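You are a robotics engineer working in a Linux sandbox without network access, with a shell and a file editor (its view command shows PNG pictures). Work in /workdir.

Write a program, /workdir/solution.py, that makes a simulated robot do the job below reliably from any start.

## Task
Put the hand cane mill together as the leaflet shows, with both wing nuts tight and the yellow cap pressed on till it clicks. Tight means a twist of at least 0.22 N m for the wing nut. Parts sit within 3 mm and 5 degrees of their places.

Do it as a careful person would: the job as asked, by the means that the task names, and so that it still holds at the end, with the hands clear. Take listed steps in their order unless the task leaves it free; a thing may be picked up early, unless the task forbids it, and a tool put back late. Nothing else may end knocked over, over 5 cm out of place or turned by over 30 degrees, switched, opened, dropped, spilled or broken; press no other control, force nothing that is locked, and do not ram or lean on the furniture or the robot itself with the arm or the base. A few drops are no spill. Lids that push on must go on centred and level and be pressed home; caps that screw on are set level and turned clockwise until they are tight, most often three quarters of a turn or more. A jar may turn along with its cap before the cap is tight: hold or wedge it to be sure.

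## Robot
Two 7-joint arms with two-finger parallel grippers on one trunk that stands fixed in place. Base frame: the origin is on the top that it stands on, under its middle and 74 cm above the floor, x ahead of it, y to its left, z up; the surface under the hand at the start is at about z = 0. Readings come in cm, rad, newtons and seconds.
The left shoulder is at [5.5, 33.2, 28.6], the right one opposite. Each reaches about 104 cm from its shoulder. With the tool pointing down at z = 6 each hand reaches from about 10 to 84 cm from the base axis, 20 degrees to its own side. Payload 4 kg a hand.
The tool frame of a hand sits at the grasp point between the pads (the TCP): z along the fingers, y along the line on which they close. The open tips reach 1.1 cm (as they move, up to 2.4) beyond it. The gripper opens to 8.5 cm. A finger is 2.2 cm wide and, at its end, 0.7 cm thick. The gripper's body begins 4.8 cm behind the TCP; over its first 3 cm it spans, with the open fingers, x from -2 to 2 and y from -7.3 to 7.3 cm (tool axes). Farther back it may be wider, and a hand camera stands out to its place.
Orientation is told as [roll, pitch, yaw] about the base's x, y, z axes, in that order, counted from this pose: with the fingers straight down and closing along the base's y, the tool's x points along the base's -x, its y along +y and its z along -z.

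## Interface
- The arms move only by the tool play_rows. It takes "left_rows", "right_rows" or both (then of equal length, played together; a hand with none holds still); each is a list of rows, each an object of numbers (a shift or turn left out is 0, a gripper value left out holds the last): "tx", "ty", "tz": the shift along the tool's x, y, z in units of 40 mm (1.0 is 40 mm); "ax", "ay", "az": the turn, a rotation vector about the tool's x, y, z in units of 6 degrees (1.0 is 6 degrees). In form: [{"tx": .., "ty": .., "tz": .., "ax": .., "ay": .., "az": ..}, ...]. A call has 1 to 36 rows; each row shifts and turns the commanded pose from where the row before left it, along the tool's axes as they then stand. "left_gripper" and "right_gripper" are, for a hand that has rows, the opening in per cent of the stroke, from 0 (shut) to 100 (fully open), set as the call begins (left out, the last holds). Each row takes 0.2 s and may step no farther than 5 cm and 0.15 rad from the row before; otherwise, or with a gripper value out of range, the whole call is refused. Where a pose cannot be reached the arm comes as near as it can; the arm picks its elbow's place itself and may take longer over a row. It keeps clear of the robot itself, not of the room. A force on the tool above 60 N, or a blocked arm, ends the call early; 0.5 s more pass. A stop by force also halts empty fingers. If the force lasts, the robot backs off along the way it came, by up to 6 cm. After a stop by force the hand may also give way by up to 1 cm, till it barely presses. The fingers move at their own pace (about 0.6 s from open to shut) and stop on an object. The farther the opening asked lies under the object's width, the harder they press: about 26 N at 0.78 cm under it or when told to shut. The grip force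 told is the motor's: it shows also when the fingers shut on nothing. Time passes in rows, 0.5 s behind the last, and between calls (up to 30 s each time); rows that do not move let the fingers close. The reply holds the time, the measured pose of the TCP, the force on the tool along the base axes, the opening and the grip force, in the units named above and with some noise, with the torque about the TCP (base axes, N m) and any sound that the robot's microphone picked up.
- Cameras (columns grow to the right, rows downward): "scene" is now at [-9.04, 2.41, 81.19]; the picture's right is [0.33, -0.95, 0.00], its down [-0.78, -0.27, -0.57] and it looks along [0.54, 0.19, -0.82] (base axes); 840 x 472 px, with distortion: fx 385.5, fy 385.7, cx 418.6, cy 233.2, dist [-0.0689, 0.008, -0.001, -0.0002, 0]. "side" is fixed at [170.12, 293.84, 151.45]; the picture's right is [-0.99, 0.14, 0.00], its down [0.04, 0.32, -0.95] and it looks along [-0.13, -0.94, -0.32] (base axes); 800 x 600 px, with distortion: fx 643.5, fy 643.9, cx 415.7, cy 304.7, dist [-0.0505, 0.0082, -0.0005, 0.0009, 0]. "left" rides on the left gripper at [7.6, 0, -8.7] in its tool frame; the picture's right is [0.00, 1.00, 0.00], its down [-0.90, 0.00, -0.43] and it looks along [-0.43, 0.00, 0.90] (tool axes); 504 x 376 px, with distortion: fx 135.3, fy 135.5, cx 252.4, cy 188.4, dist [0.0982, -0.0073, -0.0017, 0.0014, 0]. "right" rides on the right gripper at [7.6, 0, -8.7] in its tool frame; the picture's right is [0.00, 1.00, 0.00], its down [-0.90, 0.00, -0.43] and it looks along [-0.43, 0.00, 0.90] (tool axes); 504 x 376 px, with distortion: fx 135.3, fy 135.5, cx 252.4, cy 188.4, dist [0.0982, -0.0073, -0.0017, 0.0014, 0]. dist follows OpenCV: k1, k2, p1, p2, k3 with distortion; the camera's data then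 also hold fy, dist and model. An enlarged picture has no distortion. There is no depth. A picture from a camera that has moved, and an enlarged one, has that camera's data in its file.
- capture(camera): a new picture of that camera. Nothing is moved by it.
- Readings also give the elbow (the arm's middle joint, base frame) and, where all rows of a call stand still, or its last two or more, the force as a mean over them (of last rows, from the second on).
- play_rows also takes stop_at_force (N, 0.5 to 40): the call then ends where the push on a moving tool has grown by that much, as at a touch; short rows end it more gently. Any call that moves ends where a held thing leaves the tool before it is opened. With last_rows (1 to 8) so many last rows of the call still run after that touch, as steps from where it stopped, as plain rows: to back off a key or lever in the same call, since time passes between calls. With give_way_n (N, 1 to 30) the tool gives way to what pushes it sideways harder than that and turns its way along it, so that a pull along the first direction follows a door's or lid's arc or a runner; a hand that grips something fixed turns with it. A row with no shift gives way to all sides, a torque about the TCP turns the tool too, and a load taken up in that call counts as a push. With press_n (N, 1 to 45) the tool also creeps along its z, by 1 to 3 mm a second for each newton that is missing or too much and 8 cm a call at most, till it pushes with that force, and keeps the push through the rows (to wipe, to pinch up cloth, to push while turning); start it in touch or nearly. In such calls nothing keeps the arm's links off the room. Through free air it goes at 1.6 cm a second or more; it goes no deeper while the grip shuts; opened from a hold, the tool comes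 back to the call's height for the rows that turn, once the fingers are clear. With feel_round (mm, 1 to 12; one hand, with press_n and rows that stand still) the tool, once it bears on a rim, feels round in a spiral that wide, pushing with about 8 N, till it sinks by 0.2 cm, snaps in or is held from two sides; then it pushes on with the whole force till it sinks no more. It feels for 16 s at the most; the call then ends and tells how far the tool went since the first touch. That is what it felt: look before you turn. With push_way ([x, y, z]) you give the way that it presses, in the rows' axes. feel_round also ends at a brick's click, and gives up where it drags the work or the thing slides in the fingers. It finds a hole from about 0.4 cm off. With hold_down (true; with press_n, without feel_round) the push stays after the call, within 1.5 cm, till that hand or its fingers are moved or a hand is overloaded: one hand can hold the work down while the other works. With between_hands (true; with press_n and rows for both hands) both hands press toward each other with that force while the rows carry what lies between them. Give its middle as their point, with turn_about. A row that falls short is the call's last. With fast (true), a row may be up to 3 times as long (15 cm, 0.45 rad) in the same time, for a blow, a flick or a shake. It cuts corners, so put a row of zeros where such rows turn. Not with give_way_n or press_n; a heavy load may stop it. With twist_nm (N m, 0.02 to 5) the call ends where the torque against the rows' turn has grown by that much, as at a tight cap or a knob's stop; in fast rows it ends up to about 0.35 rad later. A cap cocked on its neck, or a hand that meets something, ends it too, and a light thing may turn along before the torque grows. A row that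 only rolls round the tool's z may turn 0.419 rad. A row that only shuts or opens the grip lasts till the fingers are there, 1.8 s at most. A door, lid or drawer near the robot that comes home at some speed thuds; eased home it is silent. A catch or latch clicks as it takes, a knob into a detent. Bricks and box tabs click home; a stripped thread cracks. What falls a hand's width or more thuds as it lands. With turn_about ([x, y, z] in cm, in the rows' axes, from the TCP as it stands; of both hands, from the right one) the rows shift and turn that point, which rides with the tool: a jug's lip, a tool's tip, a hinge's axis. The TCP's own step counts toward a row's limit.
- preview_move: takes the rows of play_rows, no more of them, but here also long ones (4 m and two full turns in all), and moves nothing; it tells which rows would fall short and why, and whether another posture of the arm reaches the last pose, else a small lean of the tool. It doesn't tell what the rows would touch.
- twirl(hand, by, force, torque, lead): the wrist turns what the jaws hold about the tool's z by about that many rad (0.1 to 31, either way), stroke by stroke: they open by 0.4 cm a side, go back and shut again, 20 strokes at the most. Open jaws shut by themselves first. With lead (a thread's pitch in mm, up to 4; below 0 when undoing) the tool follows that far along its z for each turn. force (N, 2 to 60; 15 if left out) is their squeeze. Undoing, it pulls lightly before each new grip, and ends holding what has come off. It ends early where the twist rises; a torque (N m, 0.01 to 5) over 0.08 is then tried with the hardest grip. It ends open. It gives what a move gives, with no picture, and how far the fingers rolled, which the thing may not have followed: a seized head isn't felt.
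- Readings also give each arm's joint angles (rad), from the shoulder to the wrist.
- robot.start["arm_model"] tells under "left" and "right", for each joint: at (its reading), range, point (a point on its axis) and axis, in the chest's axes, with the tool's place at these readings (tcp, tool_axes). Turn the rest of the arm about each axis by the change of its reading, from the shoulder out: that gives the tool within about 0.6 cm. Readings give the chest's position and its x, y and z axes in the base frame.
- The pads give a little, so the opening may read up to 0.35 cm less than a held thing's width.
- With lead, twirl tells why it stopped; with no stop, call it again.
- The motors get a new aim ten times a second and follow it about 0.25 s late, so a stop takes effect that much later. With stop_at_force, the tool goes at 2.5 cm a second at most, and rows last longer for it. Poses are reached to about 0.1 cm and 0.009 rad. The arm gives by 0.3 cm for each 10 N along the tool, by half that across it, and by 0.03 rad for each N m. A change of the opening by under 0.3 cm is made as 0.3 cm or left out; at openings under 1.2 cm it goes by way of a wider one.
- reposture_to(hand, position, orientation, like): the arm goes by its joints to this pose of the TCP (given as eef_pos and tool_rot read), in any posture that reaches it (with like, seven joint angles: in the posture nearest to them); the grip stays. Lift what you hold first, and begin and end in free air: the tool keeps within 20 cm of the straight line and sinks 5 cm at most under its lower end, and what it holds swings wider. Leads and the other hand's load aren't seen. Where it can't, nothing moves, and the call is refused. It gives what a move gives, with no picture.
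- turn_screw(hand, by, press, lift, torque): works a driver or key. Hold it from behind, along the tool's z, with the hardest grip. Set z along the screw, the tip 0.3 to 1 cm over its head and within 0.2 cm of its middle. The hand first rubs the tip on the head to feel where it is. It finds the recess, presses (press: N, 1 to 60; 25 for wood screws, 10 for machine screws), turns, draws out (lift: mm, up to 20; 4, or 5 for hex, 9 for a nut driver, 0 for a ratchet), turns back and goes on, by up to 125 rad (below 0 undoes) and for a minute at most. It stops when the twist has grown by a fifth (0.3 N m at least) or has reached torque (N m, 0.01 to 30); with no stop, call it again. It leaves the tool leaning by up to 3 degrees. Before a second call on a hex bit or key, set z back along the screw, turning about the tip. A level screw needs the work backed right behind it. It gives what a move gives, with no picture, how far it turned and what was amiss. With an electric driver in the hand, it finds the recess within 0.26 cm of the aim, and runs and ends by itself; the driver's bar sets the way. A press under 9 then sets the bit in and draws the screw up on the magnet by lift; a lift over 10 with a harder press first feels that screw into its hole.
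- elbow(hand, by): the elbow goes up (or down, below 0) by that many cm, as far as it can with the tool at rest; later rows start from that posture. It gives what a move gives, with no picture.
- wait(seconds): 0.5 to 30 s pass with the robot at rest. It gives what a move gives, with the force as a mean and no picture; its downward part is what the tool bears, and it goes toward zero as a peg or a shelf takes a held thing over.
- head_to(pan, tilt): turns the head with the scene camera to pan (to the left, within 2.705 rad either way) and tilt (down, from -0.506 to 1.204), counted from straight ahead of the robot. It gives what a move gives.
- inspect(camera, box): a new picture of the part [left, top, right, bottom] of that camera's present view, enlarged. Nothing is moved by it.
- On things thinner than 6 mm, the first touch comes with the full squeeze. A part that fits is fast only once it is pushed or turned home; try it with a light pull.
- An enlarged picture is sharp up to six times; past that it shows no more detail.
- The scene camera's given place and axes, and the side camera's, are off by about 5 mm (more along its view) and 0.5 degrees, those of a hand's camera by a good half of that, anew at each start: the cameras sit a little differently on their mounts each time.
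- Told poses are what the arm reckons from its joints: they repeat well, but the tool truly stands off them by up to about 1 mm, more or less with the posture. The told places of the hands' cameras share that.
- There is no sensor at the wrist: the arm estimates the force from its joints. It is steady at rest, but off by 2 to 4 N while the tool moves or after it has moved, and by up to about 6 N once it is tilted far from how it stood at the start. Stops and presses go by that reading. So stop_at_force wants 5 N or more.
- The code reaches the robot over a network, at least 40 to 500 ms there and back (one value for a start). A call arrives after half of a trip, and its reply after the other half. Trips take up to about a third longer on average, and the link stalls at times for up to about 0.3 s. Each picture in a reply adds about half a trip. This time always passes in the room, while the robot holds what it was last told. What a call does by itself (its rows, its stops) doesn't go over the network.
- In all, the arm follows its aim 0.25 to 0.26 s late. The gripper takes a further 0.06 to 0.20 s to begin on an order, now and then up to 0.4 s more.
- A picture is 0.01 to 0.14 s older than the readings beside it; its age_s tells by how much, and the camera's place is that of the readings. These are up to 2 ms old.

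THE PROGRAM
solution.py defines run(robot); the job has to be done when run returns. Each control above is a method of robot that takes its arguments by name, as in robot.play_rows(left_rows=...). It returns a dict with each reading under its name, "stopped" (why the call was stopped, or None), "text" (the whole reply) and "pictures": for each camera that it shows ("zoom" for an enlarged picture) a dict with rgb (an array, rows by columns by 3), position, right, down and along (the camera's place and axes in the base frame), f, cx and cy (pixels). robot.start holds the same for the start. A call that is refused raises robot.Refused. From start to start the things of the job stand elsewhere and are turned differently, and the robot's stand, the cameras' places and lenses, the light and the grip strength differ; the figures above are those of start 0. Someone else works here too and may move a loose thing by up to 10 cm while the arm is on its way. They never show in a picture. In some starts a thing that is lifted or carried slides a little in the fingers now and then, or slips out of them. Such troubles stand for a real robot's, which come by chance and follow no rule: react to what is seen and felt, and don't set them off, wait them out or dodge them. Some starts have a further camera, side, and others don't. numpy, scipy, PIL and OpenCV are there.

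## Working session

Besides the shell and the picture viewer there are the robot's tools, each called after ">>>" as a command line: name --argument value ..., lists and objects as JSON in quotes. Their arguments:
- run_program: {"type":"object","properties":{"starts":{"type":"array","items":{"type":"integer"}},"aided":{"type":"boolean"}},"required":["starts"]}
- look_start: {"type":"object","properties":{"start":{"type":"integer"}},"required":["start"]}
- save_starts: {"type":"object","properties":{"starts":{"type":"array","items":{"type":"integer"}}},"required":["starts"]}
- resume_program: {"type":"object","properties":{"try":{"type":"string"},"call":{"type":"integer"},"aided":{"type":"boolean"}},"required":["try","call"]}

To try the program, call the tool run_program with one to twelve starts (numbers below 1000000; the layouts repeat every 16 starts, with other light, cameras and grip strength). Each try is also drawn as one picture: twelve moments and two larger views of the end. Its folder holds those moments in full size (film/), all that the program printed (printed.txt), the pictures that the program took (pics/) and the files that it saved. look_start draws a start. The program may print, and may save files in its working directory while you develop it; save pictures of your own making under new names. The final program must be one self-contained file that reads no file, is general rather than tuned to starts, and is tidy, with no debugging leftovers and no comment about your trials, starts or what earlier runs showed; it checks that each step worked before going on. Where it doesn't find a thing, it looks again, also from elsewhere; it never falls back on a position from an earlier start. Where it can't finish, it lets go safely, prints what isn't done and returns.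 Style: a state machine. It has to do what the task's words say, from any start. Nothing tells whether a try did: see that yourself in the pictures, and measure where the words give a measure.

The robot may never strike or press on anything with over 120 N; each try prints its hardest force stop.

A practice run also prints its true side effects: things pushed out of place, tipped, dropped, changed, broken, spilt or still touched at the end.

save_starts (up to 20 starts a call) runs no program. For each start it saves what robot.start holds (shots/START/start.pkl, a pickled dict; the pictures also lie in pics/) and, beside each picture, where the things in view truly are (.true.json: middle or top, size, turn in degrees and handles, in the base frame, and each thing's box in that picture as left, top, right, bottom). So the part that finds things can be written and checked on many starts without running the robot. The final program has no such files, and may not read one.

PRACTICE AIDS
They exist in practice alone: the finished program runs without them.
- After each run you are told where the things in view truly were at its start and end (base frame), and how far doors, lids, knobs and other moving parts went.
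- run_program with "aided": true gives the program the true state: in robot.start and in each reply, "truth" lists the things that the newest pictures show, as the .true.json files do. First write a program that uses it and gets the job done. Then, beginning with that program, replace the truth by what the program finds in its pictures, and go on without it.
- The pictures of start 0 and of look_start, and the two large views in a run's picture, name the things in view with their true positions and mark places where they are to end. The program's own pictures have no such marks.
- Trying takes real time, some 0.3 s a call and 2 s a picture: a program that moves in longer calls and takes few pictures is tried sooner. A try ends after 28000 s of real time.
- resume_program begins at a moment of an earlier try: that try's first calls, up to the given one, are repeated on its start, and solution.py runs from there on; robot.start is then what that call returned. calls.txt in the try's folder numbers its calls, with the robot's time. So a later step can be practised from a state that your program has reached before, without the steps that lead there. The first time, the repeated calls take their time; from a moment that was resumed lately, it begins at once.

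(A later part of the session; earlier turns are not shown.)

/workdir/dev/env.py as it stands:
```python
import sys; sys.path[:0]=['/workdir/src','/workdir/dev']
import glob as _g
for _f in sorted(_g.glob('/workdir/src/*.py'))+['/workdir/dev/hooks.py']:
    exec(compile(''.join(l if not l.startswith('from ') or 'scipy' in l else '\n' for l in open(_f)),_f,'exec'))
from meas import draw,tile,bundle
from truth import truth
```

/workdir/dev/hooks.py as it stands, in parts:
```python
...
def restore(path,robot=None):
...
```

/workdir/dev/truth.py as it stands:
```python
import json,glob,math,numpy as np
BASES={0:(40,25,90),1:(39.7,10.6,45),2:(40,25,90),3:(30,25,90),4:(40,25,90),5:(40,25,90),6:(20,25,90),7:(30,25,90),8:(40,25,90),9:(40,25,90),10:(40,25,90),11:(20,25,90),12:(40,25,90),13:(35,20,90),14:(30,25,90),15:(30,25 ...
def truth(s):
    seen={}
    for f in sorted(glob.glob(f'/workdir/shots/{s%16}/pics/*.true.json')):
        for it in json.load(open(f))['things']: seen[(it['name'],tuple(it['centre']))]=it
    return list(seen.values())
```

```bash
cd /workdir && cat src/c_shapes.py src/e_kinds.py src/f_find.py
```

```text
from b_vision import *  # DEV


# ----------------------------------------------------------------------------------------------
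# The shapes of the mill's parts and of the hand. A part's origin is under its middle or its bore.
# ----------------------------------------------------------------------------------------------
PITCH = 5.5  # from one roller to the next
POST = 12.5  # from the middle roller to a post
BOSS_TOP, POST_TOP, STUD_TOP = 4.6, 14.2, 17.0
POCKET = (-2.75, -4.5)
POCKET_FLOOR = 3.2
NECK, FLANGE = 1.3, 1.2  # the heights of a bush's two steps
STUB, SHORT_HEX, LONG_HEX = 2.0, 15.4, 17.8  # where a roller's body begins and its hexagon ends
PLATE_THICKNESS = 1.4
RACK_TOP, RACK_HOLES = 2.7, (-8.5, 0.0, 8.5)
GEAR_HEIGHT, HUB_HEIGHT = 2.4, 2.15


def rectangle(x, y, z, middle=(0.0, 0.0)):
    return [(middle[0] + a * x, middle[1] + b * y, z) for a, b in ((1, 1), (1, -1), (-1, -1), (-1, 1))]


def base_shape():
    """x runs along the rollers toward the spout's end, y away from the guide's pocket."""
    shape = Shape().box((-14.9, 14.9), (-7.06, 5.36), (0, 3.7), False).box((-8.5, 8.5), (-2.2, 2.2), (0, BOSS_TOP), False)
    shape.box((-5.73, 0.23), (-6.08, -2.92), (0, BOSS_TOP), False)
    shape.box((-17.8, 17.8), (-2.2, 0.5), (0, 1.2), False).box((9.2, 10.8), (-9.3, -7), (0, 2.6), False)  # lugs and spout
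    shape.outline(rectangle(8.5, 2.2, BOSS_TOP), UP).outline(rectangle(14.9, 6.21, 3.8, (0, -0.85)), UP)
    shape.outline(rectangle(2.55, 1.15, BOSS_TOP, POCKET), UP).outline(rectangle(2.975, 1.575, BOSS_TOP, POCKET), UP)
    for x in (-PITCH, 0, PITCH):
        shape.outline(ring(1.03, BOSS_TOP, x=x), UP)
    for x in (-POST, POST):
        shape.lathe([(0.9, 4.0), (0.9, POST_TOP)], x=x)
        shape.lathe([(0.4, POST_TOP + 0.02), (0.4, STUD_TOP - 0.1), (0.3, STUD_TOP)], x=x)
    return shape


def bush_shape():
    shape = Shape().lathe([(0.9, 0), (1.0, 0.1), (1.0, NECK - 0.01)]).lathe([(1.6, NECK), (1.6, 2.4), (1.5, 2.5)])
    return shape.outline(ring(0.63, 2.5), UP).outline(ring(0.63, 0), -UP)


def roller_shape(long):
    """With its hexagon taken as round, since the way that it is turned is seldom known."""
    top = LONG_HEX if long else SHORT_HEX
    shape = Shape().lathe([(0.5, 0), (0.6, 0.1), (0.6, STUB - 0.01)]).lathe([(2.51, STUB), (2.51, 10.0)], 32)
    shape.lathe([(0.6, 10.01), (0.6, 12.9)]).lathe([(0.55, 12.91), (0.55, top - 0.4), (0.385, top)])
    return shape.lathe([(0.4, top + 0.01), (0.4, 18.68), (0.28, 18.8)]) if long else shape


def plate_shape():
    shape = Shape().box((-14.5, 14.5), (-2.2, 2.2), (0, PLATE_THICKNESS))
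    for x, radius in ((-POST, 0.44), (-PITCH, 1.03), (0, 1.03), (PITCH, 1.03), (POST, 0.44)):
        shape.outline(ring(radius, PLATE_THICKNESS, x=x), UP).outline(ring(radius, 0, x=x), -UP)
    return shape


def nut_shape():
    shape = Shape().lathe([(0.88, 0), (0.76, 1.2)])
    wing = ((0.84, 0.28), (1.68, 0.54), (2.1, 1.88), (1.78, 2.5), (1.15, 2.5), (0.74, 1.4))
    for side in (-1, 1):
        shape.hull([(side * x, y, z) for x, z in wing for y in (-0.2, 0.2)])
    return shape.outline(ring(0.43, 0), -UP).outline(ring(0.43, 1.2), UP)


def gear_shape():
    shape = Shape().lathe([(2.54, 0), (2.54, 1.2)], 30, False).lathe([(1.3, 1.21), (1.3, 2.3), (1.2, GEAR_HEIGHT)])
    tooth = ((2.54, -0.068), (2.92, -0.031), (2.92, 0.031), (2.54, 0.068))
    teeth = np.array([(radius * math.cos(angle + off), radius * math.sin(angle + off), 0)
                      for angle in (np.arange(30) + 0.5) * PI / 15 for radius, off in tooth])
    shape.outline(teeth + 1.2 * UP, UP).outline(teeth, -UP)
    return shape.outline(ring(0.6, GEAR_HEIGHT, 6), UP).outline(ring(0.6, 0, 6), -UP)


def crank_shape():
    shape = Shape().lathe([(1.3, 0), (1.3, HUB_HEIGHT)]).box((1.0, 12.2), (-0.85, 0.85), (1.3, 2.0))
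    shape.lathe([(0.77, 2.01), (1.15, 3.4), (1.15, 7.0), (0.8, 7.8)], x=11.0).lathe([(0.8, 0), (0.8, 1.29)], 6, False, x=11.0)
    return shape.outline(ring(0.6, HUB_HEIGHT, 6), UP).outline(ring(0.6, 0, 6), -UP)


def cap_shape():
    return Shape().lathe([(1.25, 0), (1.25, 1.9), (0.95, 2.2)]).outline(ring(0.42, 0), -UP)


def guide_shape():
    shape = Shape().box((-2.5, 2.5), (-1.1, 1.1), (0, 9.0))
    for side in (-1, 1):
        shape.outline(apply(shift(0, side * 1.1, 6.45) @ turn(x=PI / 2), ring(1.5, 0)), (0, side, 0))
    return shape


def rack_shape():
    shape = Shape().box((-12, 12), (-4, 4), (0, RACK_TOP))
    for x in RACK_HOLES:
        shape.outline(ring(0.73, RACK_TOP, x=x), UP)
    return shape


def leaflet_shape():
    """The sheet on its stand, in strips. It leans back along x."""
    profile = np.linspace((0, 0.5), (15, 26.5), 6)
    shape = Shape()
    for strip in zip(profile, profile[1:]):
        shape.hull([(x + back, y, z) for x, z in strip for y in (-21, 21) for back in (0, 0.2)], False)
    for side in (-1, 1):
        shape.outline([(0, -21, 0.5), (0, 21, 0.5), (15, 21, 26.5), (15, -21, 26.5)], side * unit((-26, 0, 15)))
    return shape


def tip_reach(width):
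    """How far beyond the TCP the finger tips stand at this opening."""
    return math.sqrt(5.715 ** 2 - (width / 2 - 0.55) ** 2) - 3.28


@functools.lru_cache(64)
def finger_shape(width):
    """The fingers in the tool frame."""
    shape, tip, half = Shape(), tip_reach(width), width / 2
    face = [(side * 1.1, tip - 3.75) for side in (-1, 1)]
    face += [(side * 0.55 * (1 + math.cos(angle)), tip - 0.55 * (1 - math.sin(angle)))
             for side in (-1, 1) for angle in np.linspace(0, PI / 2, 4)]
    for side in (-1, 1):
        for layer in ((0.002, 0.15), (0.152, 0.65)):
            shape.hull([(x, side * (half + y), z) for x, z in face for y in layer])
        shape.box((-1.9, 1.9), (side * (half + 0.1), side * (half + 2.5)), (tip - 6, tip - 4.0), False)
        shape.box((-0.7, 0.7), (side * (half + 0.66), side * (half + 1.3)), (tip - 4, tip - 0.7), False)
    return shape


@functools.lru_cache(64)
def hand_shape(width):
    """The gripper behind its fingers, its camera and the wrist, in the tool frame."""
    tip, half = tip_reach(width), width / 2
    span = 6.5 + 0.1 * width
    links = ((half + 2.5, tip - 4.0), (half + 3.1, tip - 4.8), (span, -4.8), (span, -9.0), (half + 0.1, -9.0), (half + 0.1, tip - 4.0))
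    shape = Shape().box((-2, 2), (-3.8, 3.8), (-8.8, -4.8)).lathe([(3.8, -8.8), (4.7, -17), (4.7, -25), (6.5, -36)], 12)
    for side in (-1, 1):
        shape.hull([(x, side * y, z) for x in (-1.95, 1.95) for y, z in links])
    return shape.box((-5.4, 9.8), (-2, 2), (-12.4, -8.7)).box((0, 7.9), (-4.5, 4.5), (-18, -15))
from d_arm import *  # DEV


# ----------------------------------------------------------------------------------------------
# The kinds of things: how they look, how they can lie and how they can be held
# ----------------------------------------------------------------------------------------------
class Hold:
    """The tool's pose in the frame of the thing that it holds, the width there, and how much worse it is than the best hold."""

    def __init__(self, pose, width, cost):
        self.pose, self.width, self.cost = pose, width, cost
        self.opening = min(width + (1.0 if width < 4 else 1.4), STROKE)


def holds(width, point, tilts, turns=(0,), rest=np.eye(4), depth=0.0, cost=0.0):
    """Holds on a thing in that rest that close along y, tilted about that line and turned about the
    vertical (in degrees). The pads' ends reach down to depth under the thing's point."""
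    found = []
    for tilt, about in itertools.product(np.radians(tilts), np.radians(turns)):
        above = shift(z=0.55 * (1 + abs(math.cos(tilt)) + abs(math.sin(tilt))) - depth)
        pose = shift(*point) @ inverse(rest) @ above @ turn(z=about) @ turn(y=tilt) @ DOWN @ shift(z=1.1 - tip_reach(width))
        found.append(Hold(pose, width, cost))
    return found


class Kind:
    """middle: the point that looks like its middle. spot: half the width of its patch of colour.
    rests: for each way of lying on the table, the tilt and the turn after which it looks the same.
    folds: in how many turns about its z it is the same to the hand."""

    def __init__(self, name, count, shape, colour, middle, spot, rests, fill=0.85, folds=1, grips=()):
        self.name, self.count, self.shape, self.colour = name, count, shape, colour
        self.middle, self.spot, self.fill = np.array(middle, float), spot, fill
        self.corners = np.vstack(shape.corners)
        self.radius = float(np.linalg.norm(self.corners - self.middle, axis=1).max())
        self.alike = np.array([turn(z=FULL * k / folds) for k in range(folds)])
        self.holds = list(grips)
        self.rests = []
        for tilt, period in rests:
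            x, y, _ = apply(tilt, self.middle)
            self.rests.append((shift(-x, -y, -apply(tilt, self.corners)[:, 2].min()) @ tilt, period))

    def cloud(self):
        return self.shape.cloud(1.0)

    def spread(self, rest):
        """How far it reaches from its middle over the table in that rest."""
        return float(np.linalg.norm(apply(self.rests[rest][0], self.corners)[:, :2], axis=1).max())

    def turns(self, rest, step):
        """Its poses in that rest about the origin, turned from each other by about step."""
        pose, period = self.rests[rest]
        count = max(1, round(period / step))
        return [turn(z=period * k / count) @ pose for k in range(count)]


class Thing:
    """One thing of a kind, where it was last seen."""

    def __init__(self, kind, pose, rest=0, score=1.0):
        self.kind, self.pose, self.rest, self.score = kind, pose, rest, score

    @property
    def middle(self):
        return apply(self.pose, self.kind.middle)

    @property
    def corners(self):
        return apply(self.pose, self.kind.corners)

    @property
    def body(self):
        return self.kind.shape, self.pose


FULL = 2 * PI
UPRIGHT, UPSIDE_DOWN, ON_SIDE, ON_FACE, ON_BACK = np.eye(4), turn(x=PI), turn(y=PI / 2), turn(x=PI / 2), turn(x=-PI / 2)
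ON_RIMS, ON_WINGS = turn(y=1.107), turn(x=1.97)  # how a bush and a wing nut lie
STEEP = (0, 20, -20, 40, -40)
ANY_TILT = (*STEEP, 55, -47, 68)
ROLLER_HOLDS = holds(1.1, (0, 0, 13.4), (0, 20, -20)) + holds(5.2, (0, 0, 5.6), (-45, -55, -65, -90), cost=0.5)

BASE = Kind("base", 1, base_shape(), "green", (0, -0.85, 2.5), 6.0, [(UPRIGHT, FULL)])
RACK = Kind("rack", 1, rack_shape(), "brown", (0, 0, 2.5), 4.0, [(UPRIGHT, PI)])
LEAFLET = Kind("leaflet", 1, leaflet_shape(), "pale", (7.5, 0, 13.5), 12.0, [(UPRIGHT, FULL)])
PLATE = Kind("plate", 1, plate_shape(), "green", (0, 0, 0.7), 2.2, [(UPRIGHT, PI)], folds=2,
             grips=holds(4.4, (0, 0, 0.25), (30, 40, -30)) + holds(4.4, (3.3, 0, 0.25), (0, 15, -15), (0, 180), cost=0.5))
BUSH = Kind("bush", 6, bush_shape(), "yellow", (0, 0, 1.5), 1.6,
            [(UPRIGHT, 0), (UPSIDE_DOWN, 0), (ON_RIMS, FULL), (ON_SIDE, FULL)], folds=24,
            grips=holds(3.2, (0, 0, 1.5), ANY_TILT) + holds(3.2, (0, 0, 2.25), ANY_TILT, rest=UPSIDE_DOWN)
            + holds(3.2, (0, 0, 2.2), (0, 20, -20), (0, 180), ON_SIDE, 1.0))
CAP = Kind("cap", 1, cap_shape(), "yellow", (0, 0, 1.1), 1.2, [(UPRIGHT, 0), (UPSIDE_DOWN, 0), (ON_SIDE, FULL)], folds=24,
           grips=holds(2.5, (0, 0, 0.4), STEEP) + holds(2.5, (0, 0, 1.9), STEEP, rest=UPSIDE_DOWN)
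           + holds(2.5, (0, 0, 1.6), (45,), (0,), turn(y=-PI / 2), 0.9) + holds(2.5, (0, 0, 0.6), (45,), (0,), ON_SIDE, 0.9)
           + holds(2.5, (0, 0, 1.0), (0,), (0, 180), ON_SIDE, 0.9))
GEAR = Kind("gear", 3, gear_shape(), "red", (0, 0, 1.2), 2.8, [(UPRIGHT, PI / 3), (UPSIDE_DOWN, PI / 3)], folds=6,
            grips=holds(2.6, (0, 0, 1.45), STEEP, (0, 20, 40)))
CRANK = Kind("crank", 1, crank_shape(), "black", (4.5, 0, 1.4), 1.0, [(UPRIGHT, FULL), (ON_FACE, FULL), (ON_BACK, FULL)], 0.55,
             grips=holds(1.7, (2.9, 0, 0.9), (0, 20, -20), (0, 180)))
SHORT = Kind("short roller", 2, roller_shape(False), "pale", (0, 0, 7.7), 2.6, [(UPRIGHT, 0), (ON_SIDE, FULL)], 0.3, 24, ROLLER_HOLDS)
LONG = Kind("long roller", 1, roller_shape(True), "pale", (0, 0, 7.7), 2.6, [(UPRIGHT, 0), (ON_SIDE, FULL)], 0.3, 24, ROLLER_HOLDS)
GUIDE = Kind("cane guide", 1, guide_shape(), "pale", (0, 0, 4.5), 1.8,
             [(UPRIGHT, PI), (UPSIDE_DOWN, PI), (ON_FACE, FULL), (ON_SIDE, FULL)], 0.5, 2,
             holds(2.2, (0, 0, 3.7), (0, 20, -20)) + holds(2.2, (0, 0, 6.5), STEEP, cost=0.5) + holds(5.0, (0, 0, 6.5), ANY_TILT, (90, -90), ON_FACE, 0.85, 0.3))
NUT = Kind("wing nut", 2, nut_shape(), "pale", (0, 0, 1.25), 1.2, [(UPRIGHT, PI), (ON_WINGS, FULL)], 0.45, 2,
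           holds(4.2, (0, 0, 1.0), STEEP, (90,)) + holds(4.2, (0, 0, 1.98), ANY_TILT, (90, -90), ON_WINGS, 0.2))
PARTS = (PLATE, GEAR, BUSH, CAP, CRANK, SHORT, LONG, GUIDE, NUT)
from e_kinds import *  # DEV


# ----------------------------------------------------------------------------------------------
# Finding things in pictures
# ----------------------------------------------------------------------------------------------
LIKELY, SURE = 0.36, 0.55  # scores of agreement
FLAT = np.array([0.6, 0.6, 0, 0, 0, 0.15])  # how far off a thing that was seen on the table may be


def colours(view, region):
    """Masks of the parts' colours in the region, told apart from the table's, which fills most of it."""
    logs = np.log(cv2.GaussianBlur(view.smooth, (0, 0), 1.0) + 4)
    tones = np.dstack([logs[..., 0] - logs[..., 1], logs[..., 2] - logs[..., 1], logs[..., 1]])
    samples = tones[::4, ::4][region[::4, ::4]]
    table = np.array([0.09, -0.19, 0])
    for near in (0.3, 0.15, 0.08):
        close = np.abs(samples - table)[:, :2].max(1) < near
        table = np.median(samples[close], 0) if close.any() else table
    red, blue, light = np.moveaxis(tones - table, 2, 0)
    grey = (np.abs(red + 0.05) < 0.2) & (blue - red > 0.085)
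    masks = dict(red=(red > 0.62) & (blue > -0.3), yellow=(blue < -0.5) & (red > 0.05), green=red < -0.35,
                 brown=(red > 0.25) & (red < 0.62) & (blue > -0.5) & (blue < -0.05),
                 table=(np.abs(red) < 0.12) & (np.abs(blue) < 0.13) & (light > -0.75),
                 black=grey & (light < -0.9), pale=grey & (light > -1.0) | (np.abs(red) < 0.2) & (blue > -0.1) & (light > 0.55))
    return {name: mask & region for name, mask in masks.items()}


def prepare(view, area):
    """Notes the colours in the part of the view that shows the area (a shape and its pose) unhidden."""
    view.region = view.cover(*area)
    for screen in view.screens:
        view.region &= ~view.cover(*screen, 3)
    view.colours = colours(view, view.region)
    return view


def agreement(views, thing, screens=()):
    """How well the thing's edges and colour show, from 0 to 1, in the two views that show it best."""
    scores = []
    for view in views:
        inside = view.cover(*thing.body)
        if not view.clear(thing.middle[None])[0] or (inside & view.region).sum() < 30:
            continue
        around = view.cover(*thing.body, 2 + round(0.25 * thing.kind.spot * view.scale(thing.middle))) & ~inside
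        mask = view.colours[thing.kind.colour]
        colour = min(1, mask[inside & view.region].mean() / thing.kind.fill) * (1 - 0.8 * mask[around].sum() / (around.sum() + 1))
        colour *= min(1, 0.4 + 3 * view.colours["table"][around].sum() / (around.sum() + 1))
        whole = view.holds(view.pixels(apply(thing.pose, thing.kind.corners))).mean()
        scores.append(edge_support([view], *thing.body, screens) * colour * (0.5 + 0.5 * whole))
    best = sorted(scores, reverse=True)[:2] or [0.0]
    return max(0.9 * best[0] if len(best) < 2 else 0.7 * best[0] + 0.3 * best[1], 0.8 * best[0])


def showing(views, thing):
    return [view for view in views if view.holds(view.pixels(thing.middle), -thing.kind.radius * view.scale(thing.middle))]


def refit(views, thing, doubt=FLAT, reaches=(6, 4, 3), screens=()):
    near = showing(views, thing)
    thing.pose = fit(near, *thing.body, doubt, reaches, shift(*thing.middle), screens)
    thing.score = agreement(near, thing, screens)
    return thing


def guesses(view, kind, pixel, mask):
    """The ways in which a thing of this kind could make the patch of the mask at that pixel."""
    found = []
    patch = np.argwhere(mask)[:, ::-1]
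    for rest, (pose, _) in enumerate(kind.rests):
        level = apply(pose, kind.middle)[2]
        spread = kind.spread(rest)
        middle, reach = pixel, spread * view.scale(view.on_level(pixel, level))
        for _ in range(4):
            near = patch[np.linalg.norm(patch - middle, axis=1) < reach]
            middle = near.mean(0) if len(near) else middle
        place = shift(*view.on_level(middle, level)[:2])
        span = max(1.5, 0.5 * spread, 0.25 * kind.radius)
        poses = [place @ turned for turned in kind.turns(rest, min(0.26, 0.75 / spread))]
        for score, best in search(view, kind.shape, poses, span, keep=2, apart=0.3):
            if score > 0.12:
                found.append(refit([view], Thing(kind, best, rest)))
    return found


def overlap(one, other):
    """Whether two things would stand in each other."""
    if np.linalg.norm(one.middle - other.middle) > one.kind.radius + other.kind.radius:
        return False
    hulls = [cv2.convexHull(apply(thing.pose, thing.kind.corners)[:, :2].astype(np.float32)) for thing in (one, other)]
    return cv2.intersectConvexConvex(*hulls)[0] > 0.45 * min(map(cv2.contourArea, hulls))


def candidates(view, views, kinds, known=()):
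    """The likely readings of the view's coloured patches that the known things leave unexplained, fitted to all views."""
    found = []
    for colour in dict.fromkeys(kind.colour for kind in kinds):
        alike = [kind for kind in kinds if kind.colour == colour]
        size = min(kind.spot for kind in alike) * view.scale(view.on_level(view.size / 2, 0))
        mask, fresh = view.colours[colour].astype(np.uint8), [*known, *found]
        for _ in range(14):
            for thing in fresh:
                if thing.score > SURE:
                    mask[view.cover(*thing.body, 4)] = 0
            fill = cv2.GaussianBlur(mask.astype(np.float32), (0, 0), 0.9 * size)
            if fill.max() < 0.13:
                break
            pixel = np.array(np.unravel_index(fill.argmax(), fill.shape)[::-1])
            tried = sorted((guess for kind in alike for guess in guesses(view, kind, pixel, mask)), key=lambda guess: -guess.score)
            cv2.circle(mask, pixel.tolist(), int(1.8 * size), 0, -1)
            fresh = [refit(views, guess) for guess in tried[:6] if guess.score > max(0.25, 0.6 * tried[0].score)]
            found += fresh
    return found


def rivals(thing, pool):
    """The readings of the thing's place that agree with the pictures nearly as well as it does."""
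    return [other for other in pool if other.score > 0.8 * thing.score and overlap(thing, other)]


def choose(views, pool, wanted, known=()):
    """The things of the wanted kinds (one entry for each thing) that the pool of readings holds.
    Of rival readings the one wins that explains the most edges."""
    wanted, found = list(wanted), []
    pool = sorted((thing for thing in pool if thing.score > LIKELY), key=lambda thing: -thing.score)
    while pool := [thing for thing in pool if thing.kind in wanted and not any(overlap(thing, other) for other in [*known, *found])]:
        near = showing(views, pool[0])
        found.append(max(rivals(pool[0], pool), key=lambda thing: (edge_hits(near, *thing.body) - 0.5).sum()))
        wanted.remove(found[-1].kind)
    return found


def differ(one, other):
    """Whether two readings tell of different things, or of one that lies another way."""
    if one.kind is not other.kind or one.rest != other.rest:
        return True
    period = one.kind.rests[one.rest][1]
    return period >= PI and abs(wrap(rotvec(one.pose @ inverse(other.pose))[2], period)) > 0.4
```

```bash
cd /workdir && cat src/g_world.py src/h_plan.py src/i_rig.py dev/e2.py; cat runs/019_start2/printed.txt | cut -c1-250; ls runs/019_start2 runs/019_start2/film
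```

```text
from f_find import *  # DEV


# ----------------------------------------------------------------------------------------------
# What stands on the table, and the ways over it
# ----------------------------------------------------------------------------------------------
COLUMN = Shape().lathe([(5.0, 0), (5.0, 60)], 16, False)  # the foot and upper link of an arm
MAST = Shape().lathe([(7.0, 0), (7.0, 60)], 16, False)
UNSEEN_HEIGHT = 28.0  # what is kept clear while the table isn't known


@functools.lru_cache(64)
def hand_points(*widths):
    """Points on the fingers at these openings, and on the rest of the hand at the last."""
    return np.vstack([finger_shape(width).cloud(0.7) for width in widths]), hand_shape(widths[-1]).cloud(1.5)


class Relief:
    """The heights of the bodies over the table, widened by each of four margins."""
    CELL, CORNER, SIZE = 0.2, np.array([-40.0, -100.0]), (800, 1050)
    MARGINS = (0.12, 0.5, 1.2, 2.5)

    def __init__(self, bodies, floor=0.0):
        solids = [apply(pose, corners) for shape, pose in bodies for corners in shape.corners]
        self.heights = np.full((len(self.MARGINS), *self.SIZE), floor, np.float32)
        for corners in sorted(solids, key=lambda corners: corners[:, 2].max()):
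            top = max(floor, float(corners[:, 2].max()))
            outline = cv2.convexHull(np.round((corners[:, 1::-1] - self.CORNER[::-1]) / self.CELL * 8).astype(np.int32))
            for heights, margin in zip(self.heights, self.MARGINS):
                cv2.fillConvexPoly(heights, outline, top, shift=3)
                cv2.polylines(heights, [outline], True, top, round(2 * margin / self.CELL), shift=3)

    def gaps(self, poses, points):
        """For each margin and pose, how high the lowest of the points stays over the heights."""
        gaps = []
        for start in range(0, len(poses), 200):
            placed = np.asarray(poses[start:start + 200], np.float32)[:, :3] @ np.c_[points, np.ones(len(points))].T.astype(np.float32)
            x, y = (np.clip((placed[:, k] - self.CORNER[k]) / self.CELL + 0.5, 0, self.SIZE[k] - 1).astype(int) for k in (0, 1))
            gaps.append((placed[:, 2] - self.heights[:, x, y]).min(2))
        return np.hstack(gaps)

    def crowding(self, poses, *widths):
        """What it costs to lower the hand to each pose: more the closer it comes to anything, infinite where it touches."""
        fingers, hand = (self.gaps(poses, points) for points in hand_points(*widths))
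        costs = (fingers[1] < 0.1) + 0.3 * (fingers[2] < 0.1) + (hand[2] < 1.0) + 0.3 * (hand[3] < 2.0)
        return np.where((fingers[0] < 0.1) | (hand[1] < 0.4), np.inf, costs)

    def room(self):
        """For each cell, how far off the nearest body stands."""
        return cv2.distanceTransform((self.heights[0] == 0).astype(np.uint8), cv2.DIST_L2, 5) * self.CELL


class World:
    """All that is known of the table."""

    def __init__(self, arms):
        self.arms = arms
        self.robot = [(MAST, shift()), *((COLUMN, shift(*arm.shoulder[:2])) for arm in arms)]
        self.base = self.rack = self.leaflet = None
        self.loose, self.seated = [], []
        self.surveyed = False

    @property
    def things(self):
        return [thing for thing in (self.base, self.rack, self.leaflet, *self.loose, *self.seated) if thing]

    def bodies(self, without=None):
        return [*self.robot, *(thing.body for thing in self.things if thing is not without)]

    def mill(self):
        """The base with what is seated on it, as one shape in the base's frame."""
        shape = Shape().add(BASE.shape, np.eye(4))
        for thing in self.seated:
            shape.add(thing.kind.shape, inverse(self.base.pose) @ thing.pose)
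        return shape

    def relief(self, without=None):
        return Relief(self.bodies(without), 0.0 if self.surveyed else UNSEEN_HEIGHT)

    def route(self, arm, goal, widths, load=None):
        """The poses of a short and clear way to the goal: straight up, across, straight down."""
        relief = self.relief(load)
        points = list(hand_points(*widths))
        if load:
            points.append(apply(inverse(arm.pose) @ load.pose, load.kind.cloud))
        points, ways = np.vstack(points), []
        for level, hump in itertools.product((0, 10, 15, 20, 25, 30, 35, 41, 48), (0, 0.2, 0.45)):
            start, end = arm.raised(arm.pose, level), arm.raised(goal, level)
            length = start[2, 3] - arm.pose[2, 3] + end[2, 3] - goal[2, 3] + 60 * hump
            if ways and length > min(cost for cost, _ in ways):
                continue
            poses = np.array(arm.swing(start, end, hump))
            between = (poses[1:] + poses[:-1]) / 2
            gaps = relief.gaps(np.concatenate([poses, between]), points)
            near = (gaps < np.array(relief.MARGINS)[:, None]).sum(1)
            ways.append((length + near @ (3000, 300, 30, 8), [start, start, *poses, end, end, goal, goal, goal]))
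        return min(ways, key=lambda way: way[0])[1]

    def free_spots(self, spread, without, count=8):
        """Places among the things, and so on the table, with much room round them."""
        room = self.relief(without).room()
        among = np.zeros(room.shape, np.uint8)
        feet = np.vstack([thing.corners[thing.corners[:, 2] < 1.0, :2] for thing in self.things])
        cv2.fillConvexPoly(among, cv2.convexHull(((feet - Relief.CORNER) / Relief.CELL)[:, ::-1].astype(np.int32)), 1)
        room = np.minimum(room, 2 * cv2.distanceTransform(among, cv2.DIST_L2, 5) * Relief.CELL - 2.0)
        spots = []
        while len(spots) < count and room.max() > spread + 1.5:
            cell = np.unravel_index(room.argmax(), room.shape)
            spots.append(Relief.CORNER + np.array(cell) * Relief.CELL)
            cv2.circle(room, (int(cell[1]), int(cell[0])), round(9 / Relief.CELL), 0, -1)
        return spots
from g_world import *  # DEV


# ----------------------------------------------------------------------------------------------
# Choosing the arm and the hold, and where a part has to be set down to be taken anew
# ----------------------------------------------------------------------------------------------
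REGRIP = 4.0  # the cost of setting a part down on the way


class Leg:
    """One carry. grasp: the tool's pose in the thing's frame. end: the thing's pose at the end, and
    rest its way of lying there, or None at its seat."""

    def __init__(self, arm, hold, grasp, end, rest):
        self.arm, self.hold, self.grasp, self.end, self.rest = arm, hold, grasp, end, rest


def reach_costs(arm, poses, rise):
    """How hard it is for the arm to come down to each pose from so much higher."""
    margin = np.minimum(arm.postures(poses)[1], arm.postures(shift(z=rise) @ poses)[1])
    return np.where(margin > 0, 2.5 * np.maximum(0, 1 - margin / 0.4) ** 2, np.inf)


def hold_costs(world, relief, kind, poses, rise=7.0, sweep=(0.0,), upright=0.5):
    """The cost of each hold on the thing at each pose, by pose, arm, hold and turn that leaves it alike.
    The hand has to be able to turn it there through the angles of sweep. upright weighs the tool's lean."""
    costs = np.full((len(poses), len(world.arms), len(kind.holds), len(kind.alike)), np.inf)
    for index, hold in enumerate(kind.holds):
        cost = hold.cost
        for angle in sweep:
            tools = (np.array(poses) @ turn(z=angle))[:, None] @ kind.alike @ hold.pose
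            reach = np.array([reach_costs(arm, tools, rise) for arm in world.arms])
            level = (np.abs(tools[..., 2, 1]) < 0.1) & (tools[..., 2, 2] < -0.3) & np.isfinite(reach).any(0)
            crowding = np.full(level.shape, np.inf)
            if level.any():
                crowding[level] = relief.crowding(tools[level], hold.width, hold.opening)
            cost = np.maximum(cost, hold.cost + reach + crowding + upright * np.arccos(np.clip(-tools[..., 2, 2], -1, 1)) ** 2)
        costs[:, :, index] = np.moveaxis(cost, 0, 1)
    return costs


def stands(world, thing):
    """The (pose, rest) pairs in which the thing can be set down."""
    kind = thing.kind
    if kind in (SHORT, LONG):
        holes = [world.rack.pose @ shift(x=x, z=RACK_TOP - STUB) for x in RACK_HOLES] if world.rack else []
        others = [other.middle for other in world.loose if other is not thing]
        return [(hole, 0) for hole in holes if all(np.linalg.norm((other - hole[:3, 3])[:2]) > 6 for other in others)]
    return [(shift(*spot) @ pose, rest) for rest in range(len(kind.rests))
            for spot in world.free_spots(kind.spread(rest), thing) for pose in kind.turns(rest, PI / 4)]


def plan(world, thing, seat, shunned=()):
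    """The cost of bringing the thing to the seat, and the first leg. The shunned holds count as poor."""
    kind, relief = thing.kind, world.relief(thing)
    taking = hold_costs(world, relief, kind, [thing.pose])[0] + np.array([3.0 * shunned.count(hold) for hold in kind.holds])[:, None]
    ends = [(pose, None) for pose in seat.poses(world)]
    leaving = hold_costs(world, relief, kind, [pose for pose, _ in ends], seat.rise, seat.sweep, seat.upright)
    totals = taking.min(2) + leaving.min(3)
    if totals.min() > REGRIP and stands(world, thing):
        stops = stands(world, thing)
        standing = hold_costs(world, relief, kind, [pose for pose, _ in stops])
        onward = leaving.min((0, 3))
        for _ in range(3):
            remaining = REGRIP + (standing.min(3) + onward).min((1, 2))
            onward = np.minimum(onward, (standing.min(3) + remaining[:, None, None]).min(0))
        ends, leaving = ends + stops, np.concatenate([leaving, standing + remaining[:, None, None, None]])
        totals = taking.min(2) + leaving.min(3)
    end, arm, hold = np.unravel_index(totals.argmin(), totals.shape)
    taken, left = kind.alike[taking[arm, hold].argmin()], kind.alike[leaving[end, arm, hold].argmin()]
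    pose, rest = ends[end]
    return totals.min(), Leg(world.arms[arm], kind.holds[hold], taken @ kind.holds[hold].pose, pose @ left @ inverse(taken), rest)
from h_plan import *  # DEV


# ----------------------------------------------------------------------------------------------
# Moving about, and looking over the table
# ----------------------------------------------------------------------------------------------
LOOKING_HEIGHT, LOOKING_WIDTH = 38.0, 4.0
WORK_AREA = Shape().box((-68, 68), (-34, 36), (0, 12), False)  # about the base
TRAY = Kind("tray", 1, Shape().box((-14.9, 14.9), (-7.06, 5.36), (0, 3.8)), "green", (0, 0, 2), 1, [])


class Setback(Exception):
    """A step did not go as it should."""


class Rig:
    """Both arms in their world. Only one works at a time, the other waits out of its way."""

    def __init__(self, robot):
        self.link = Link(robot)
        self.arms = [Arm(self.link, "left"), Arm(self.link, "right")]
        self.world = World(self.arms)

    def travel(self, arm, goal, opening=None, load=None):
        for other in self.arms:
            if other is not arm and not other.parked:
                self.park(other)
        arm.parked = False
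        self.go(arm, goal, opening, load)

    def park(self, arm):
        self.go(arm, arm.over(1.0 if arm.sign > 0 else -0.8, 30, 46), LOOKING_WIDTH)
        arm.parked = True

    def go(self, arm, goal, opening, load=None):
        widths = [round(width, 1) for width in sorted([arm.width, arm.width if opening is None else opening])]
        stopped = arm.follow(self.world.route(arm, goal, widths, load), opening=opening)
        if stopped or arm.strays_from(goal):
            print("strayed", (inverse(goal) @ arm.pose)[:3, 3], rotvec(inverse(goal) @ arm.pose), arm.reading("joint angles"), arm.postures(goal))  # DEV
            raise Setback(f"the {arm.side} arm did not get there ({stopped})")

    def viewpoint(self, point, slant, taken=()):
        """The arm and pose from which the point shows at that angle from the vertical, apart from the taken eyes."""
        relief, options = self.world.relief(), []
        for arm in self.arms:
            poses = np.array([arm.over(azimuth, out, LOOKING_HEIGHT) for azimuth in np.arange(-1.7, 1.75, 0.1) for out in range(24, 62, 3)])
            eyes = (poses @ MOUNT)[:, :3, 3]
            sights = unit(point - eyes)
            ahead = np.einsum("nij,ni->nj", poses[:, :3, :3], sights)
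            costs = 10 * np.abs(np.arccos(-sights[:, 2]) - slant) + 0.2 * reach_costs(arm, poses, 0) + 0.3 * arm.parked
            costs += 10 * (np.abs(ahead[:, 0]) > 0.33) + 0.005 * np.linalg.norm(poses[:, :3, 3] - arm.pose[:3, 3], axis=1)
            costs += 3 * relief.crowding(poses, LOOKING_WIDTH) + sum(3.0 * (np.linalg.norm(eyes - eye, axis=1) < 14) for eye in taken)
            options += [(cost, arm, pose) for cost, pose in zip(costs, poses) if np.isfinite(cost)]
        options.sort(key=lambda option: option[0])
        bodies = [*self.world.robot, *(thing.body for thing in self.world.things if np.linalg.norm((thing.middle - point)[:2]) > 2)]
        for _, arm, pose in options[:60]:
            if not any(shape.hides(*apply(inverse(place), [apply(pose, MOUNT[:3, 3])]), apply(inverse(place), [point]))[0] for shape, place in bodies):
                return arm, pose
        return options[0][1:]

    def look_from(self, arm, pose, points):
        self.travel(arm, pose, LOOKING_WIDTH)
        if arm.mount_support < 0.75:
            arm.calibrate()
        return arm.look(points)

    def find_base(self):
        """Looks for the mill's base with the head, in several ways if need be."""
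        for pan in (None, 0.0, 0.7, -0.7):
            if pan is not None:
                self.link.call("head_to", pan=pan, tilt=1.0)
            data = self.link.call("capture", camera="scene")["pictures"]["scene"]
            view = View(data, camera_pose(data))
            red, green, blue = np.moveaxis(view.smooth + 4, 2, 0)
            fill = cv2.GaussianBlur(((green > 1.25 * red) & (green > 1.05 * blue)).astype(np.float32), (0, 0), 18)
            place = shift(*view.on_level(np.unravel_index(fill.argmax(), fill.shape)[::-1], 2.5)[:2])
            poses = [fit([view], BASE.shape, pose, FLAT * 1.5, (5, 3, 2))
                     for _, pose in search(view, BASE.shape, [place @ pose for pose in BASE.turns(0, PI / 36)], 9, keep=6)]
            support, pose = max(((edge_support([view], BASE.shape, pose), pose) for pose in poses), key=lambda result: result[0])
            print("base", round(support, 2))  # DEV
            if support > 0.3:
                self.world.base = Thing(BASE, pose)
                return view
        raise Setback("the mill's base is not to be seen")

    def find_leaflet(self, wide, views):
        """The leaflet stands behind the base on the spout's side and faces the work."""
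        base = self.world.base.pose
        poses = [base @ shift(38, 25) @ turn(z=PI / 2 + angle) for angle in np.radians(np.arange(-40, 41, 3))]
        poses = [fit(wide + views, LEAFLET.shape, pose, FLAT * 1.5, (10, 6, 3))
                 for view in wide for _, pose in search(view, LEAFLET.shape, poses, 18, keep=4)]
        self.world.leaflet = Thing(LEAFLET, max(poses, key=lambda pose: edge_support(wide + views, LEAFLET.shape, pose)))

    def scan(self, points):
        """Pictures of the table round the points from above, in an order that spares ways."""
        stops = [(*self.viewpoint(point, 0.0), point) for point in points]
        stops.sort(key=lambda stop: (stop[0].parked, -stop[0].sign, -stop[0].sign * stop[0].postures(stop[1])[0][0]))
        return [self.look_from(arm, pose, point + ring(19, 0, 8)) for arm, pose, point in stops]

    def recognise(self, views, wanted):
        """Finds the wanted things in the views, and looks at the doubtful ones again from the side."""
        world = self.world
        known = [*world.things, Thing(TRAY, world.base.pose)]
        screens = [*world.robot, world.leaflet.body, *(thing.body for thing in world.seated)]
        kinds, pool = list(dict.fromkeys(wanted)), []
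        for view in views:
            view.screens += screens
            prepare(view, (WORK_AREA, world.base.pose))
        for view in views:
            pool += candidates(view, views, kinds, known + pool)
        for thing in choose(views, pool, wanted, known):
            others = rivals(thing, pool)
            if thing.score < SURE or any(differ(thing, other) for other in others):
                size = max(5.0, thing.kind.radius + 2)
                view = self.look_from(*self.viewpoint(thing.middle, 0.6), around(thing.middle, size))
                view.screens += screens
                views.append(prepare(view, (WORK_AREA, world.base.pose)))
                near = [refit(views, other) for other in pool if overlap(thing, other)]
                apart = [other for other in pool if other not in near]
                pool += candidates(view, views, [kind for kind in kinds if kind.colour == thing.kind.colour], known + apart)
        self.debug = views, pool  # DEV
        return choose(views, pool, wanted, known)
def survey(rig):
    W=rig.world
    for a in rig.arms: rig.park(a)
    scene=rig.find_base(); base=W.base.pose
    views=rig.scan([apply(base,(x,y,0)) for x in(46,23) for y in(-11,13)])
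    a=[a for a in rig.arms if not a.parked][0]
    wide=[scene,a.look()]
    views+=rig.scan([apply(base,(x,y,0)) for x in(0,-23,-46) for y in(-11,13)])
    W.base.pose=fit(views,BASE.shape,base,FLAT*1.5,(14,8,4,3))
    rig.find_leaflet(wide,views)
    t=time.process_time()
    found=rig.recognise(views,[k for k in(RACK,*PARTS) for _ in range(k.count)])
    print('cpu',round(time.process_time()-t),'views',len(views),'found',len(found),'cal',[round(a.mount_support,2) for a in rig.arms])
    W.rack=next((t for t in found if t.kind is RACK),None); W.loose=[t for t in found if t.kind is not RACK]; W.surveyed=True
    snapshot((W.things,wide,*rig.debug),'views.pkl'); del rig.debug
def run(robot):
    rig=Rig(robot); survey(rig)
    snapshot(rig,'rig.pkl',robot); print('calls',rig.link.n)
0 None [ 0.08  0.05 -0.09] turn -3.14 [0.5 0.4 5.8] [-0.04  0.04 -0.04] 4.16 5.4 []
1 None [ 0.04  0.06 -0.22] turn -3.14 [0.8 0.1 3.4] [ 0.12 -0.3  -0.01] 4.16 5.4 []
2 None [ 0.06  0.05 -0.23] turn 3.14 [ 1.3 -0.6  2.8] [ 0.16 -0.41 -0.04] 4.16 5.4 []
3 None [ 0.12  0.08 -0.43] turn 3.14 [0.4 2.9 2.6] [0.03 0.   0.  ] 4.16 5.4 []
4 None [ 0.08  0.06 -0.49] turn -3.14 [0.6 2.5 1.9] [ 0.02 -0.06 -0.06] 4.16 5.4 []
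5 None [ 0.08  0.07 -0.57] turn 3.13 [0.5 0.4 2.9] [-0.23 -0.18  0.03] 4.16 5.4 []
6 None [ 0.07  0.06 -0.69] turn -3.14 [-1.7  0.   3.6] [-0.01 -0.13  0.15] 4.16 5.4 []
7 None [ 0.08  0.07 -0.76] turn -3.14 [2.1 0.5 3.1] [ 0.04 -0.43  0.04] 4.16 7.7 []
8 None [ 0.11  0.09 -0.98] turn -3.14 [0.2 2.2 4.4] [ 0.07 -0.21 -0.08] 4.16 10.1 []
9 None [ 0.07  0.06 -1.06] turn -3.14 [0.5 4.1 2.7] [-0.02 -0.21  0.06] 4.16 8.9 []
10 None [ 0.06  0.07 -1.1 ] turn 3.14 [1.  1.4 2. ] [-0.11 -0.35 -0.05] 4.16 5.3 []
11 None [ 0.12  0.08 -1.38] turn -3.14 [3.5 1.3 4.3] [-0.03 -0.32 -0.01] 4.16 7.8 []
calls 321
runs/019_start2:
calls.txt
film
film.png
nut.pkl
printed.txt
solution.py

runs/019_start2/film:
00_560s.png
01_560s.png
02_592s.png
03_592s.png
04_624s.png
05_624s.png
06_659s.png
07_659s.png
08_694s.png
09_694s.png
10_728s.png
11_728s.png
```

View /workdir/runs/019_start2/film.png

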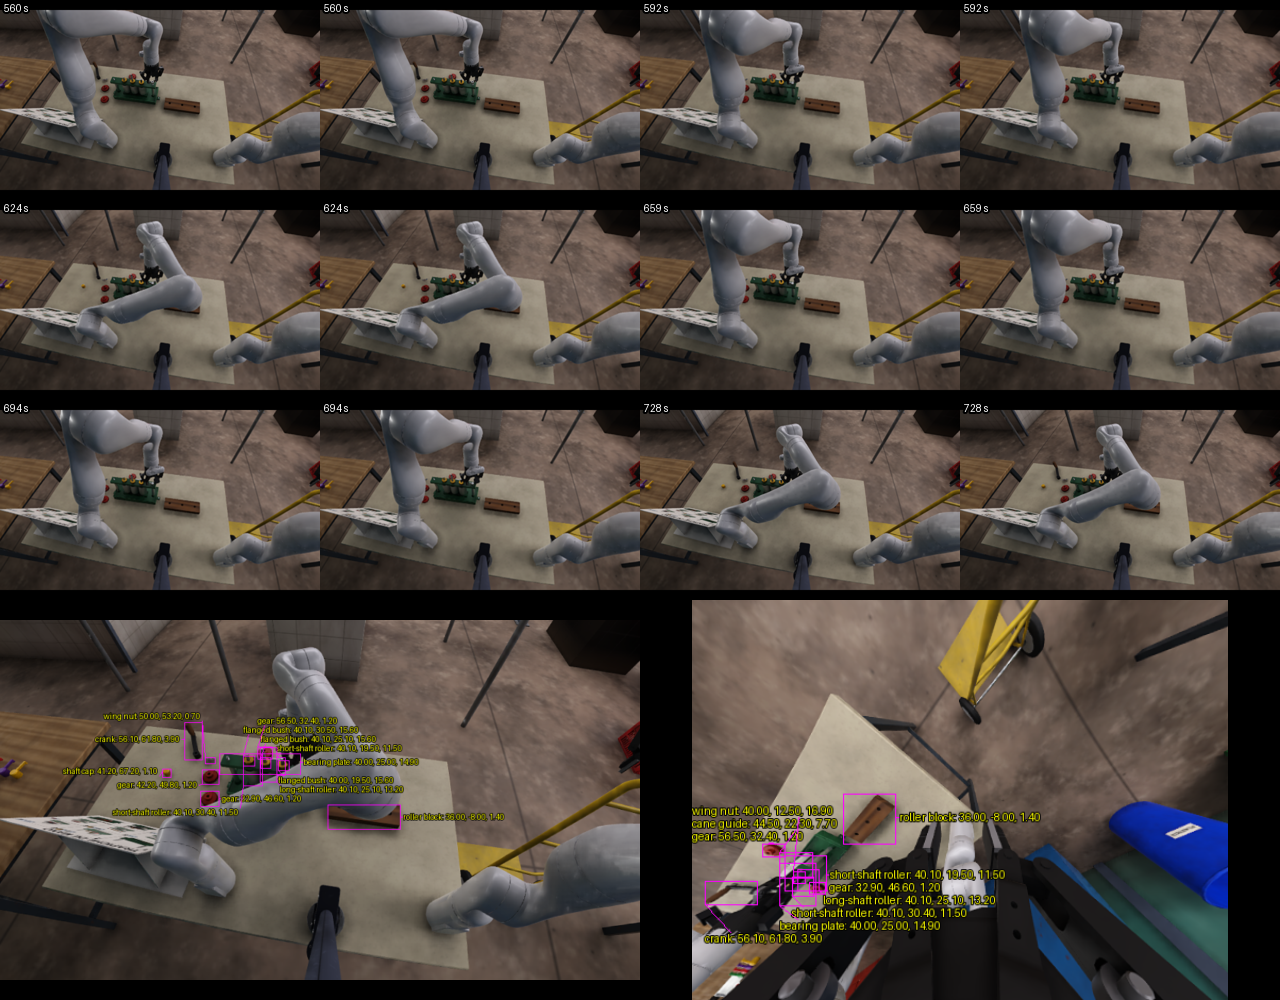

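```bash
cd /workdir && tail -n 42 runs/019_start2/calls.txt | cut -c1-220; python3 - <<'E'
exec(open('dev/env.py').read())
exec(open('dev/hooks.py').read())
r=restore('runs/019_start2/nut.pkl',None)
print(r.link.readings['text']); print(list(r.link.readings.keys()))
E
```

```text
280 610.7 s play_rows
281 612.5 s play_rows
282 617.9 s play_rows
283 619.4 s play_rows
284 622.6 s play_rows
285 623.5 s play_rows
286 625.1 s play_rows
287 630.5 s play_rows
288 632.0 s play_rows
289 635.3 s play_rows
290 636.2 s play_rows
291 638.2 s play_rows
292 643.6 s play_rows
293 645.1 s play_rows
294 648.4 s play_rows
295 649.3 s play_rows
296 651.1 s play_rows
297 658.8 s play_rows
298 659.9 s play_rows
299 663.2 s play_rows
300 664.1 s play_rows
301 665.9 s play_rows
302 676.0 s play_rows
303 677.5 s play_rows
304 680.8 s play_rows
305 681.7 s play_rows
306 683.2 s play_rows
307 692.1 s play_rows
308 693.8 s play_rows
309 697.3 s play_rows
310 698.2 s play_rows
311 699.8 s play_rows
312 705.1 s play_rows
313 706.2 s play_rows
314 709.6 s play_rows
315 710.5 s play_rows
316 712.2 s play_rows
317 720.0 s play_rows
318 721.9 s play_rows
319 725.2 s play_rows
320 726.1 s play_rows
321 727.7 s play_rows
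clock: 727.7
left_eef_pos: [39.98, 12.49, 18.16]
left_tool_rot: [0.0, 0.0, -2.632]
left_contact_force: [0.4, -0.1, -0.2]
left_mean force: [0.2, -0.13, 0.04]
left_torque: [0.07, -0.07, -0.1]
left_grip_width: 4.16
left_finger_force: 36.0
left_joint angles: [1.435, 0.974, 1.714, 1.894, -0.963, 1.506, -0.026]
left_elbow: [12.09, -1.72, 51.7]
right_eef_pos: [26.87, -54.42, 46.23]
right_tool_rot: [0.005, -0.005, 2.337]
right_contact_force: [2.4, -0.8, 1.6]
right_mean force: [2.42, -0.67, 1.57]
right_torque: [0.17, 0.44, 0.05]
right_grip_width: 3.87
right_finger_force: 0.0
right_joint angles: [-0.424, -0.028, 0.36, 1.388, 0.016, 1.785, -0.017]
right_elbow: [4.88, -33.11, 70.59]
left joints allow a turn about the tool's z of: [5.411, -3.142]
chest position: [0.0, 0.01, 28.57]
chest axes: [[1.0, 0.0, 0.0], [0.0, 1.0, 0.0], [0.0, 0.0, 1.0]]
head pan, tilt: [0.164, 1.023]
['stopped', 'text', 'clock', 'left_eef_pos', 'left_tool_rot', 'left_contact_force', 'left_torque', 'left_grip_width', 'left_finger_force', 'left_joint angles', 'left_elbow', 'right_eef_pos', 'right_tool_rot', 'right_contact_force', 'right_torque', 'right_grip_width', 'right_finger_force', 'right_joint angles', 'right_elbow', 'chest position', 'chest axes', 'head pan, tilt', 'pictures', 'arm_model', 'left_mean force', 'right_mean force', "left joints allow a turn about the tool's z of", "right joints allow a turn about the tool's z of", 'taken', '4.18 times; it has an f, cx and cy of its own', '2.60 times; it has an f, cx and cy of its own', '2.93 times; it has an f, cx and cy of its own', '2.48 times; it has an f, cx and cy of its own', '2.59 times; it has an f, cx and cy of its own', '2.64 times; it has an f, cx and cy of its own', '2.68 times; it has an f, cx and cy of its own', '2.63 times; it has an f, cx and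 cy of its own', '2.62 times; it has an f, cx and cy of its own', '6.38 times; it has an f, cx and cy of its own', '6.53 times; it has an f, cx and cy of its own', '4.27 times; it has an f, cx and cy of its own', '2.97 times; it has an f, cx and cy of its own', '6.13 times; it has an f, cx and cy of its own', '6.07 times; it has an f, cx and cy of its own', '4.31 times; it has an f, cx and cy of its own', '6.06 times; it has an f, cx and cy of its own', '5.43 times; it has an f, cx and cy of its own', 'stopped in row 7 (right hand)', '6.05 times; it has an f, cx and cy of its own', '6.03 times; it has an f, cx and cy of its own', '4.87 times; it has an f, cx and cy of its own', 'stopped in row 7 (left hand)', '6.01 times; it has an f, cx and cy of its own', '5.10 times; it has an f, cx and cy of its own', 'stopped in row 6 (left hand)', '5.06 times; it has an f, cx and cy of its own', '3.13 times; it has an f, cx and cy of its own', '2.36 times; it has an f, cx and cy of its own', '2.35 times; it has an f, cx and cy of its own', 'stopped in row 9 (right hand)', '4.58 times; it has an f, cx and cy of its own', '6.02 times; it has an f, cx and cy of its own', '5.47 times; it has an f, cx and cy of its own', 'stopped in row 11 (right hand)', '5.66 times; it has an f, cx and cy of its own', '5.05 times; it has an f, cx and cy of its own', '3.72 times; it has an f, cx and cy of its own', '5.35 times; it has an f, cx and cy of its own', '4.05 times; it has an f, cx and cy of its own', '3.68 times; it has an f, cx and cy of its own', '2.67 times; it has an f, cx and cy of its own', 'stopped in row 10 (left hand)', '3.97 times; it has an f, cx and cy of its own', '1.18 times; it has an f, cx and cy of its own', '1.14 times; it has an f, cx and cy of its own', '4.82 times; it has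 an f, cx and cy of its own', '5.42 times; it has an f, cx and cy of its own', 'stopped in row 9 (left hand)', '5.20 times; it has an f, cx and cy of its own', '4.69 times; it has an f, cx and cy of its own', 'stopped in row 5 (left hand)', '5.13 times; it has an f, cx and cy of its own']
```

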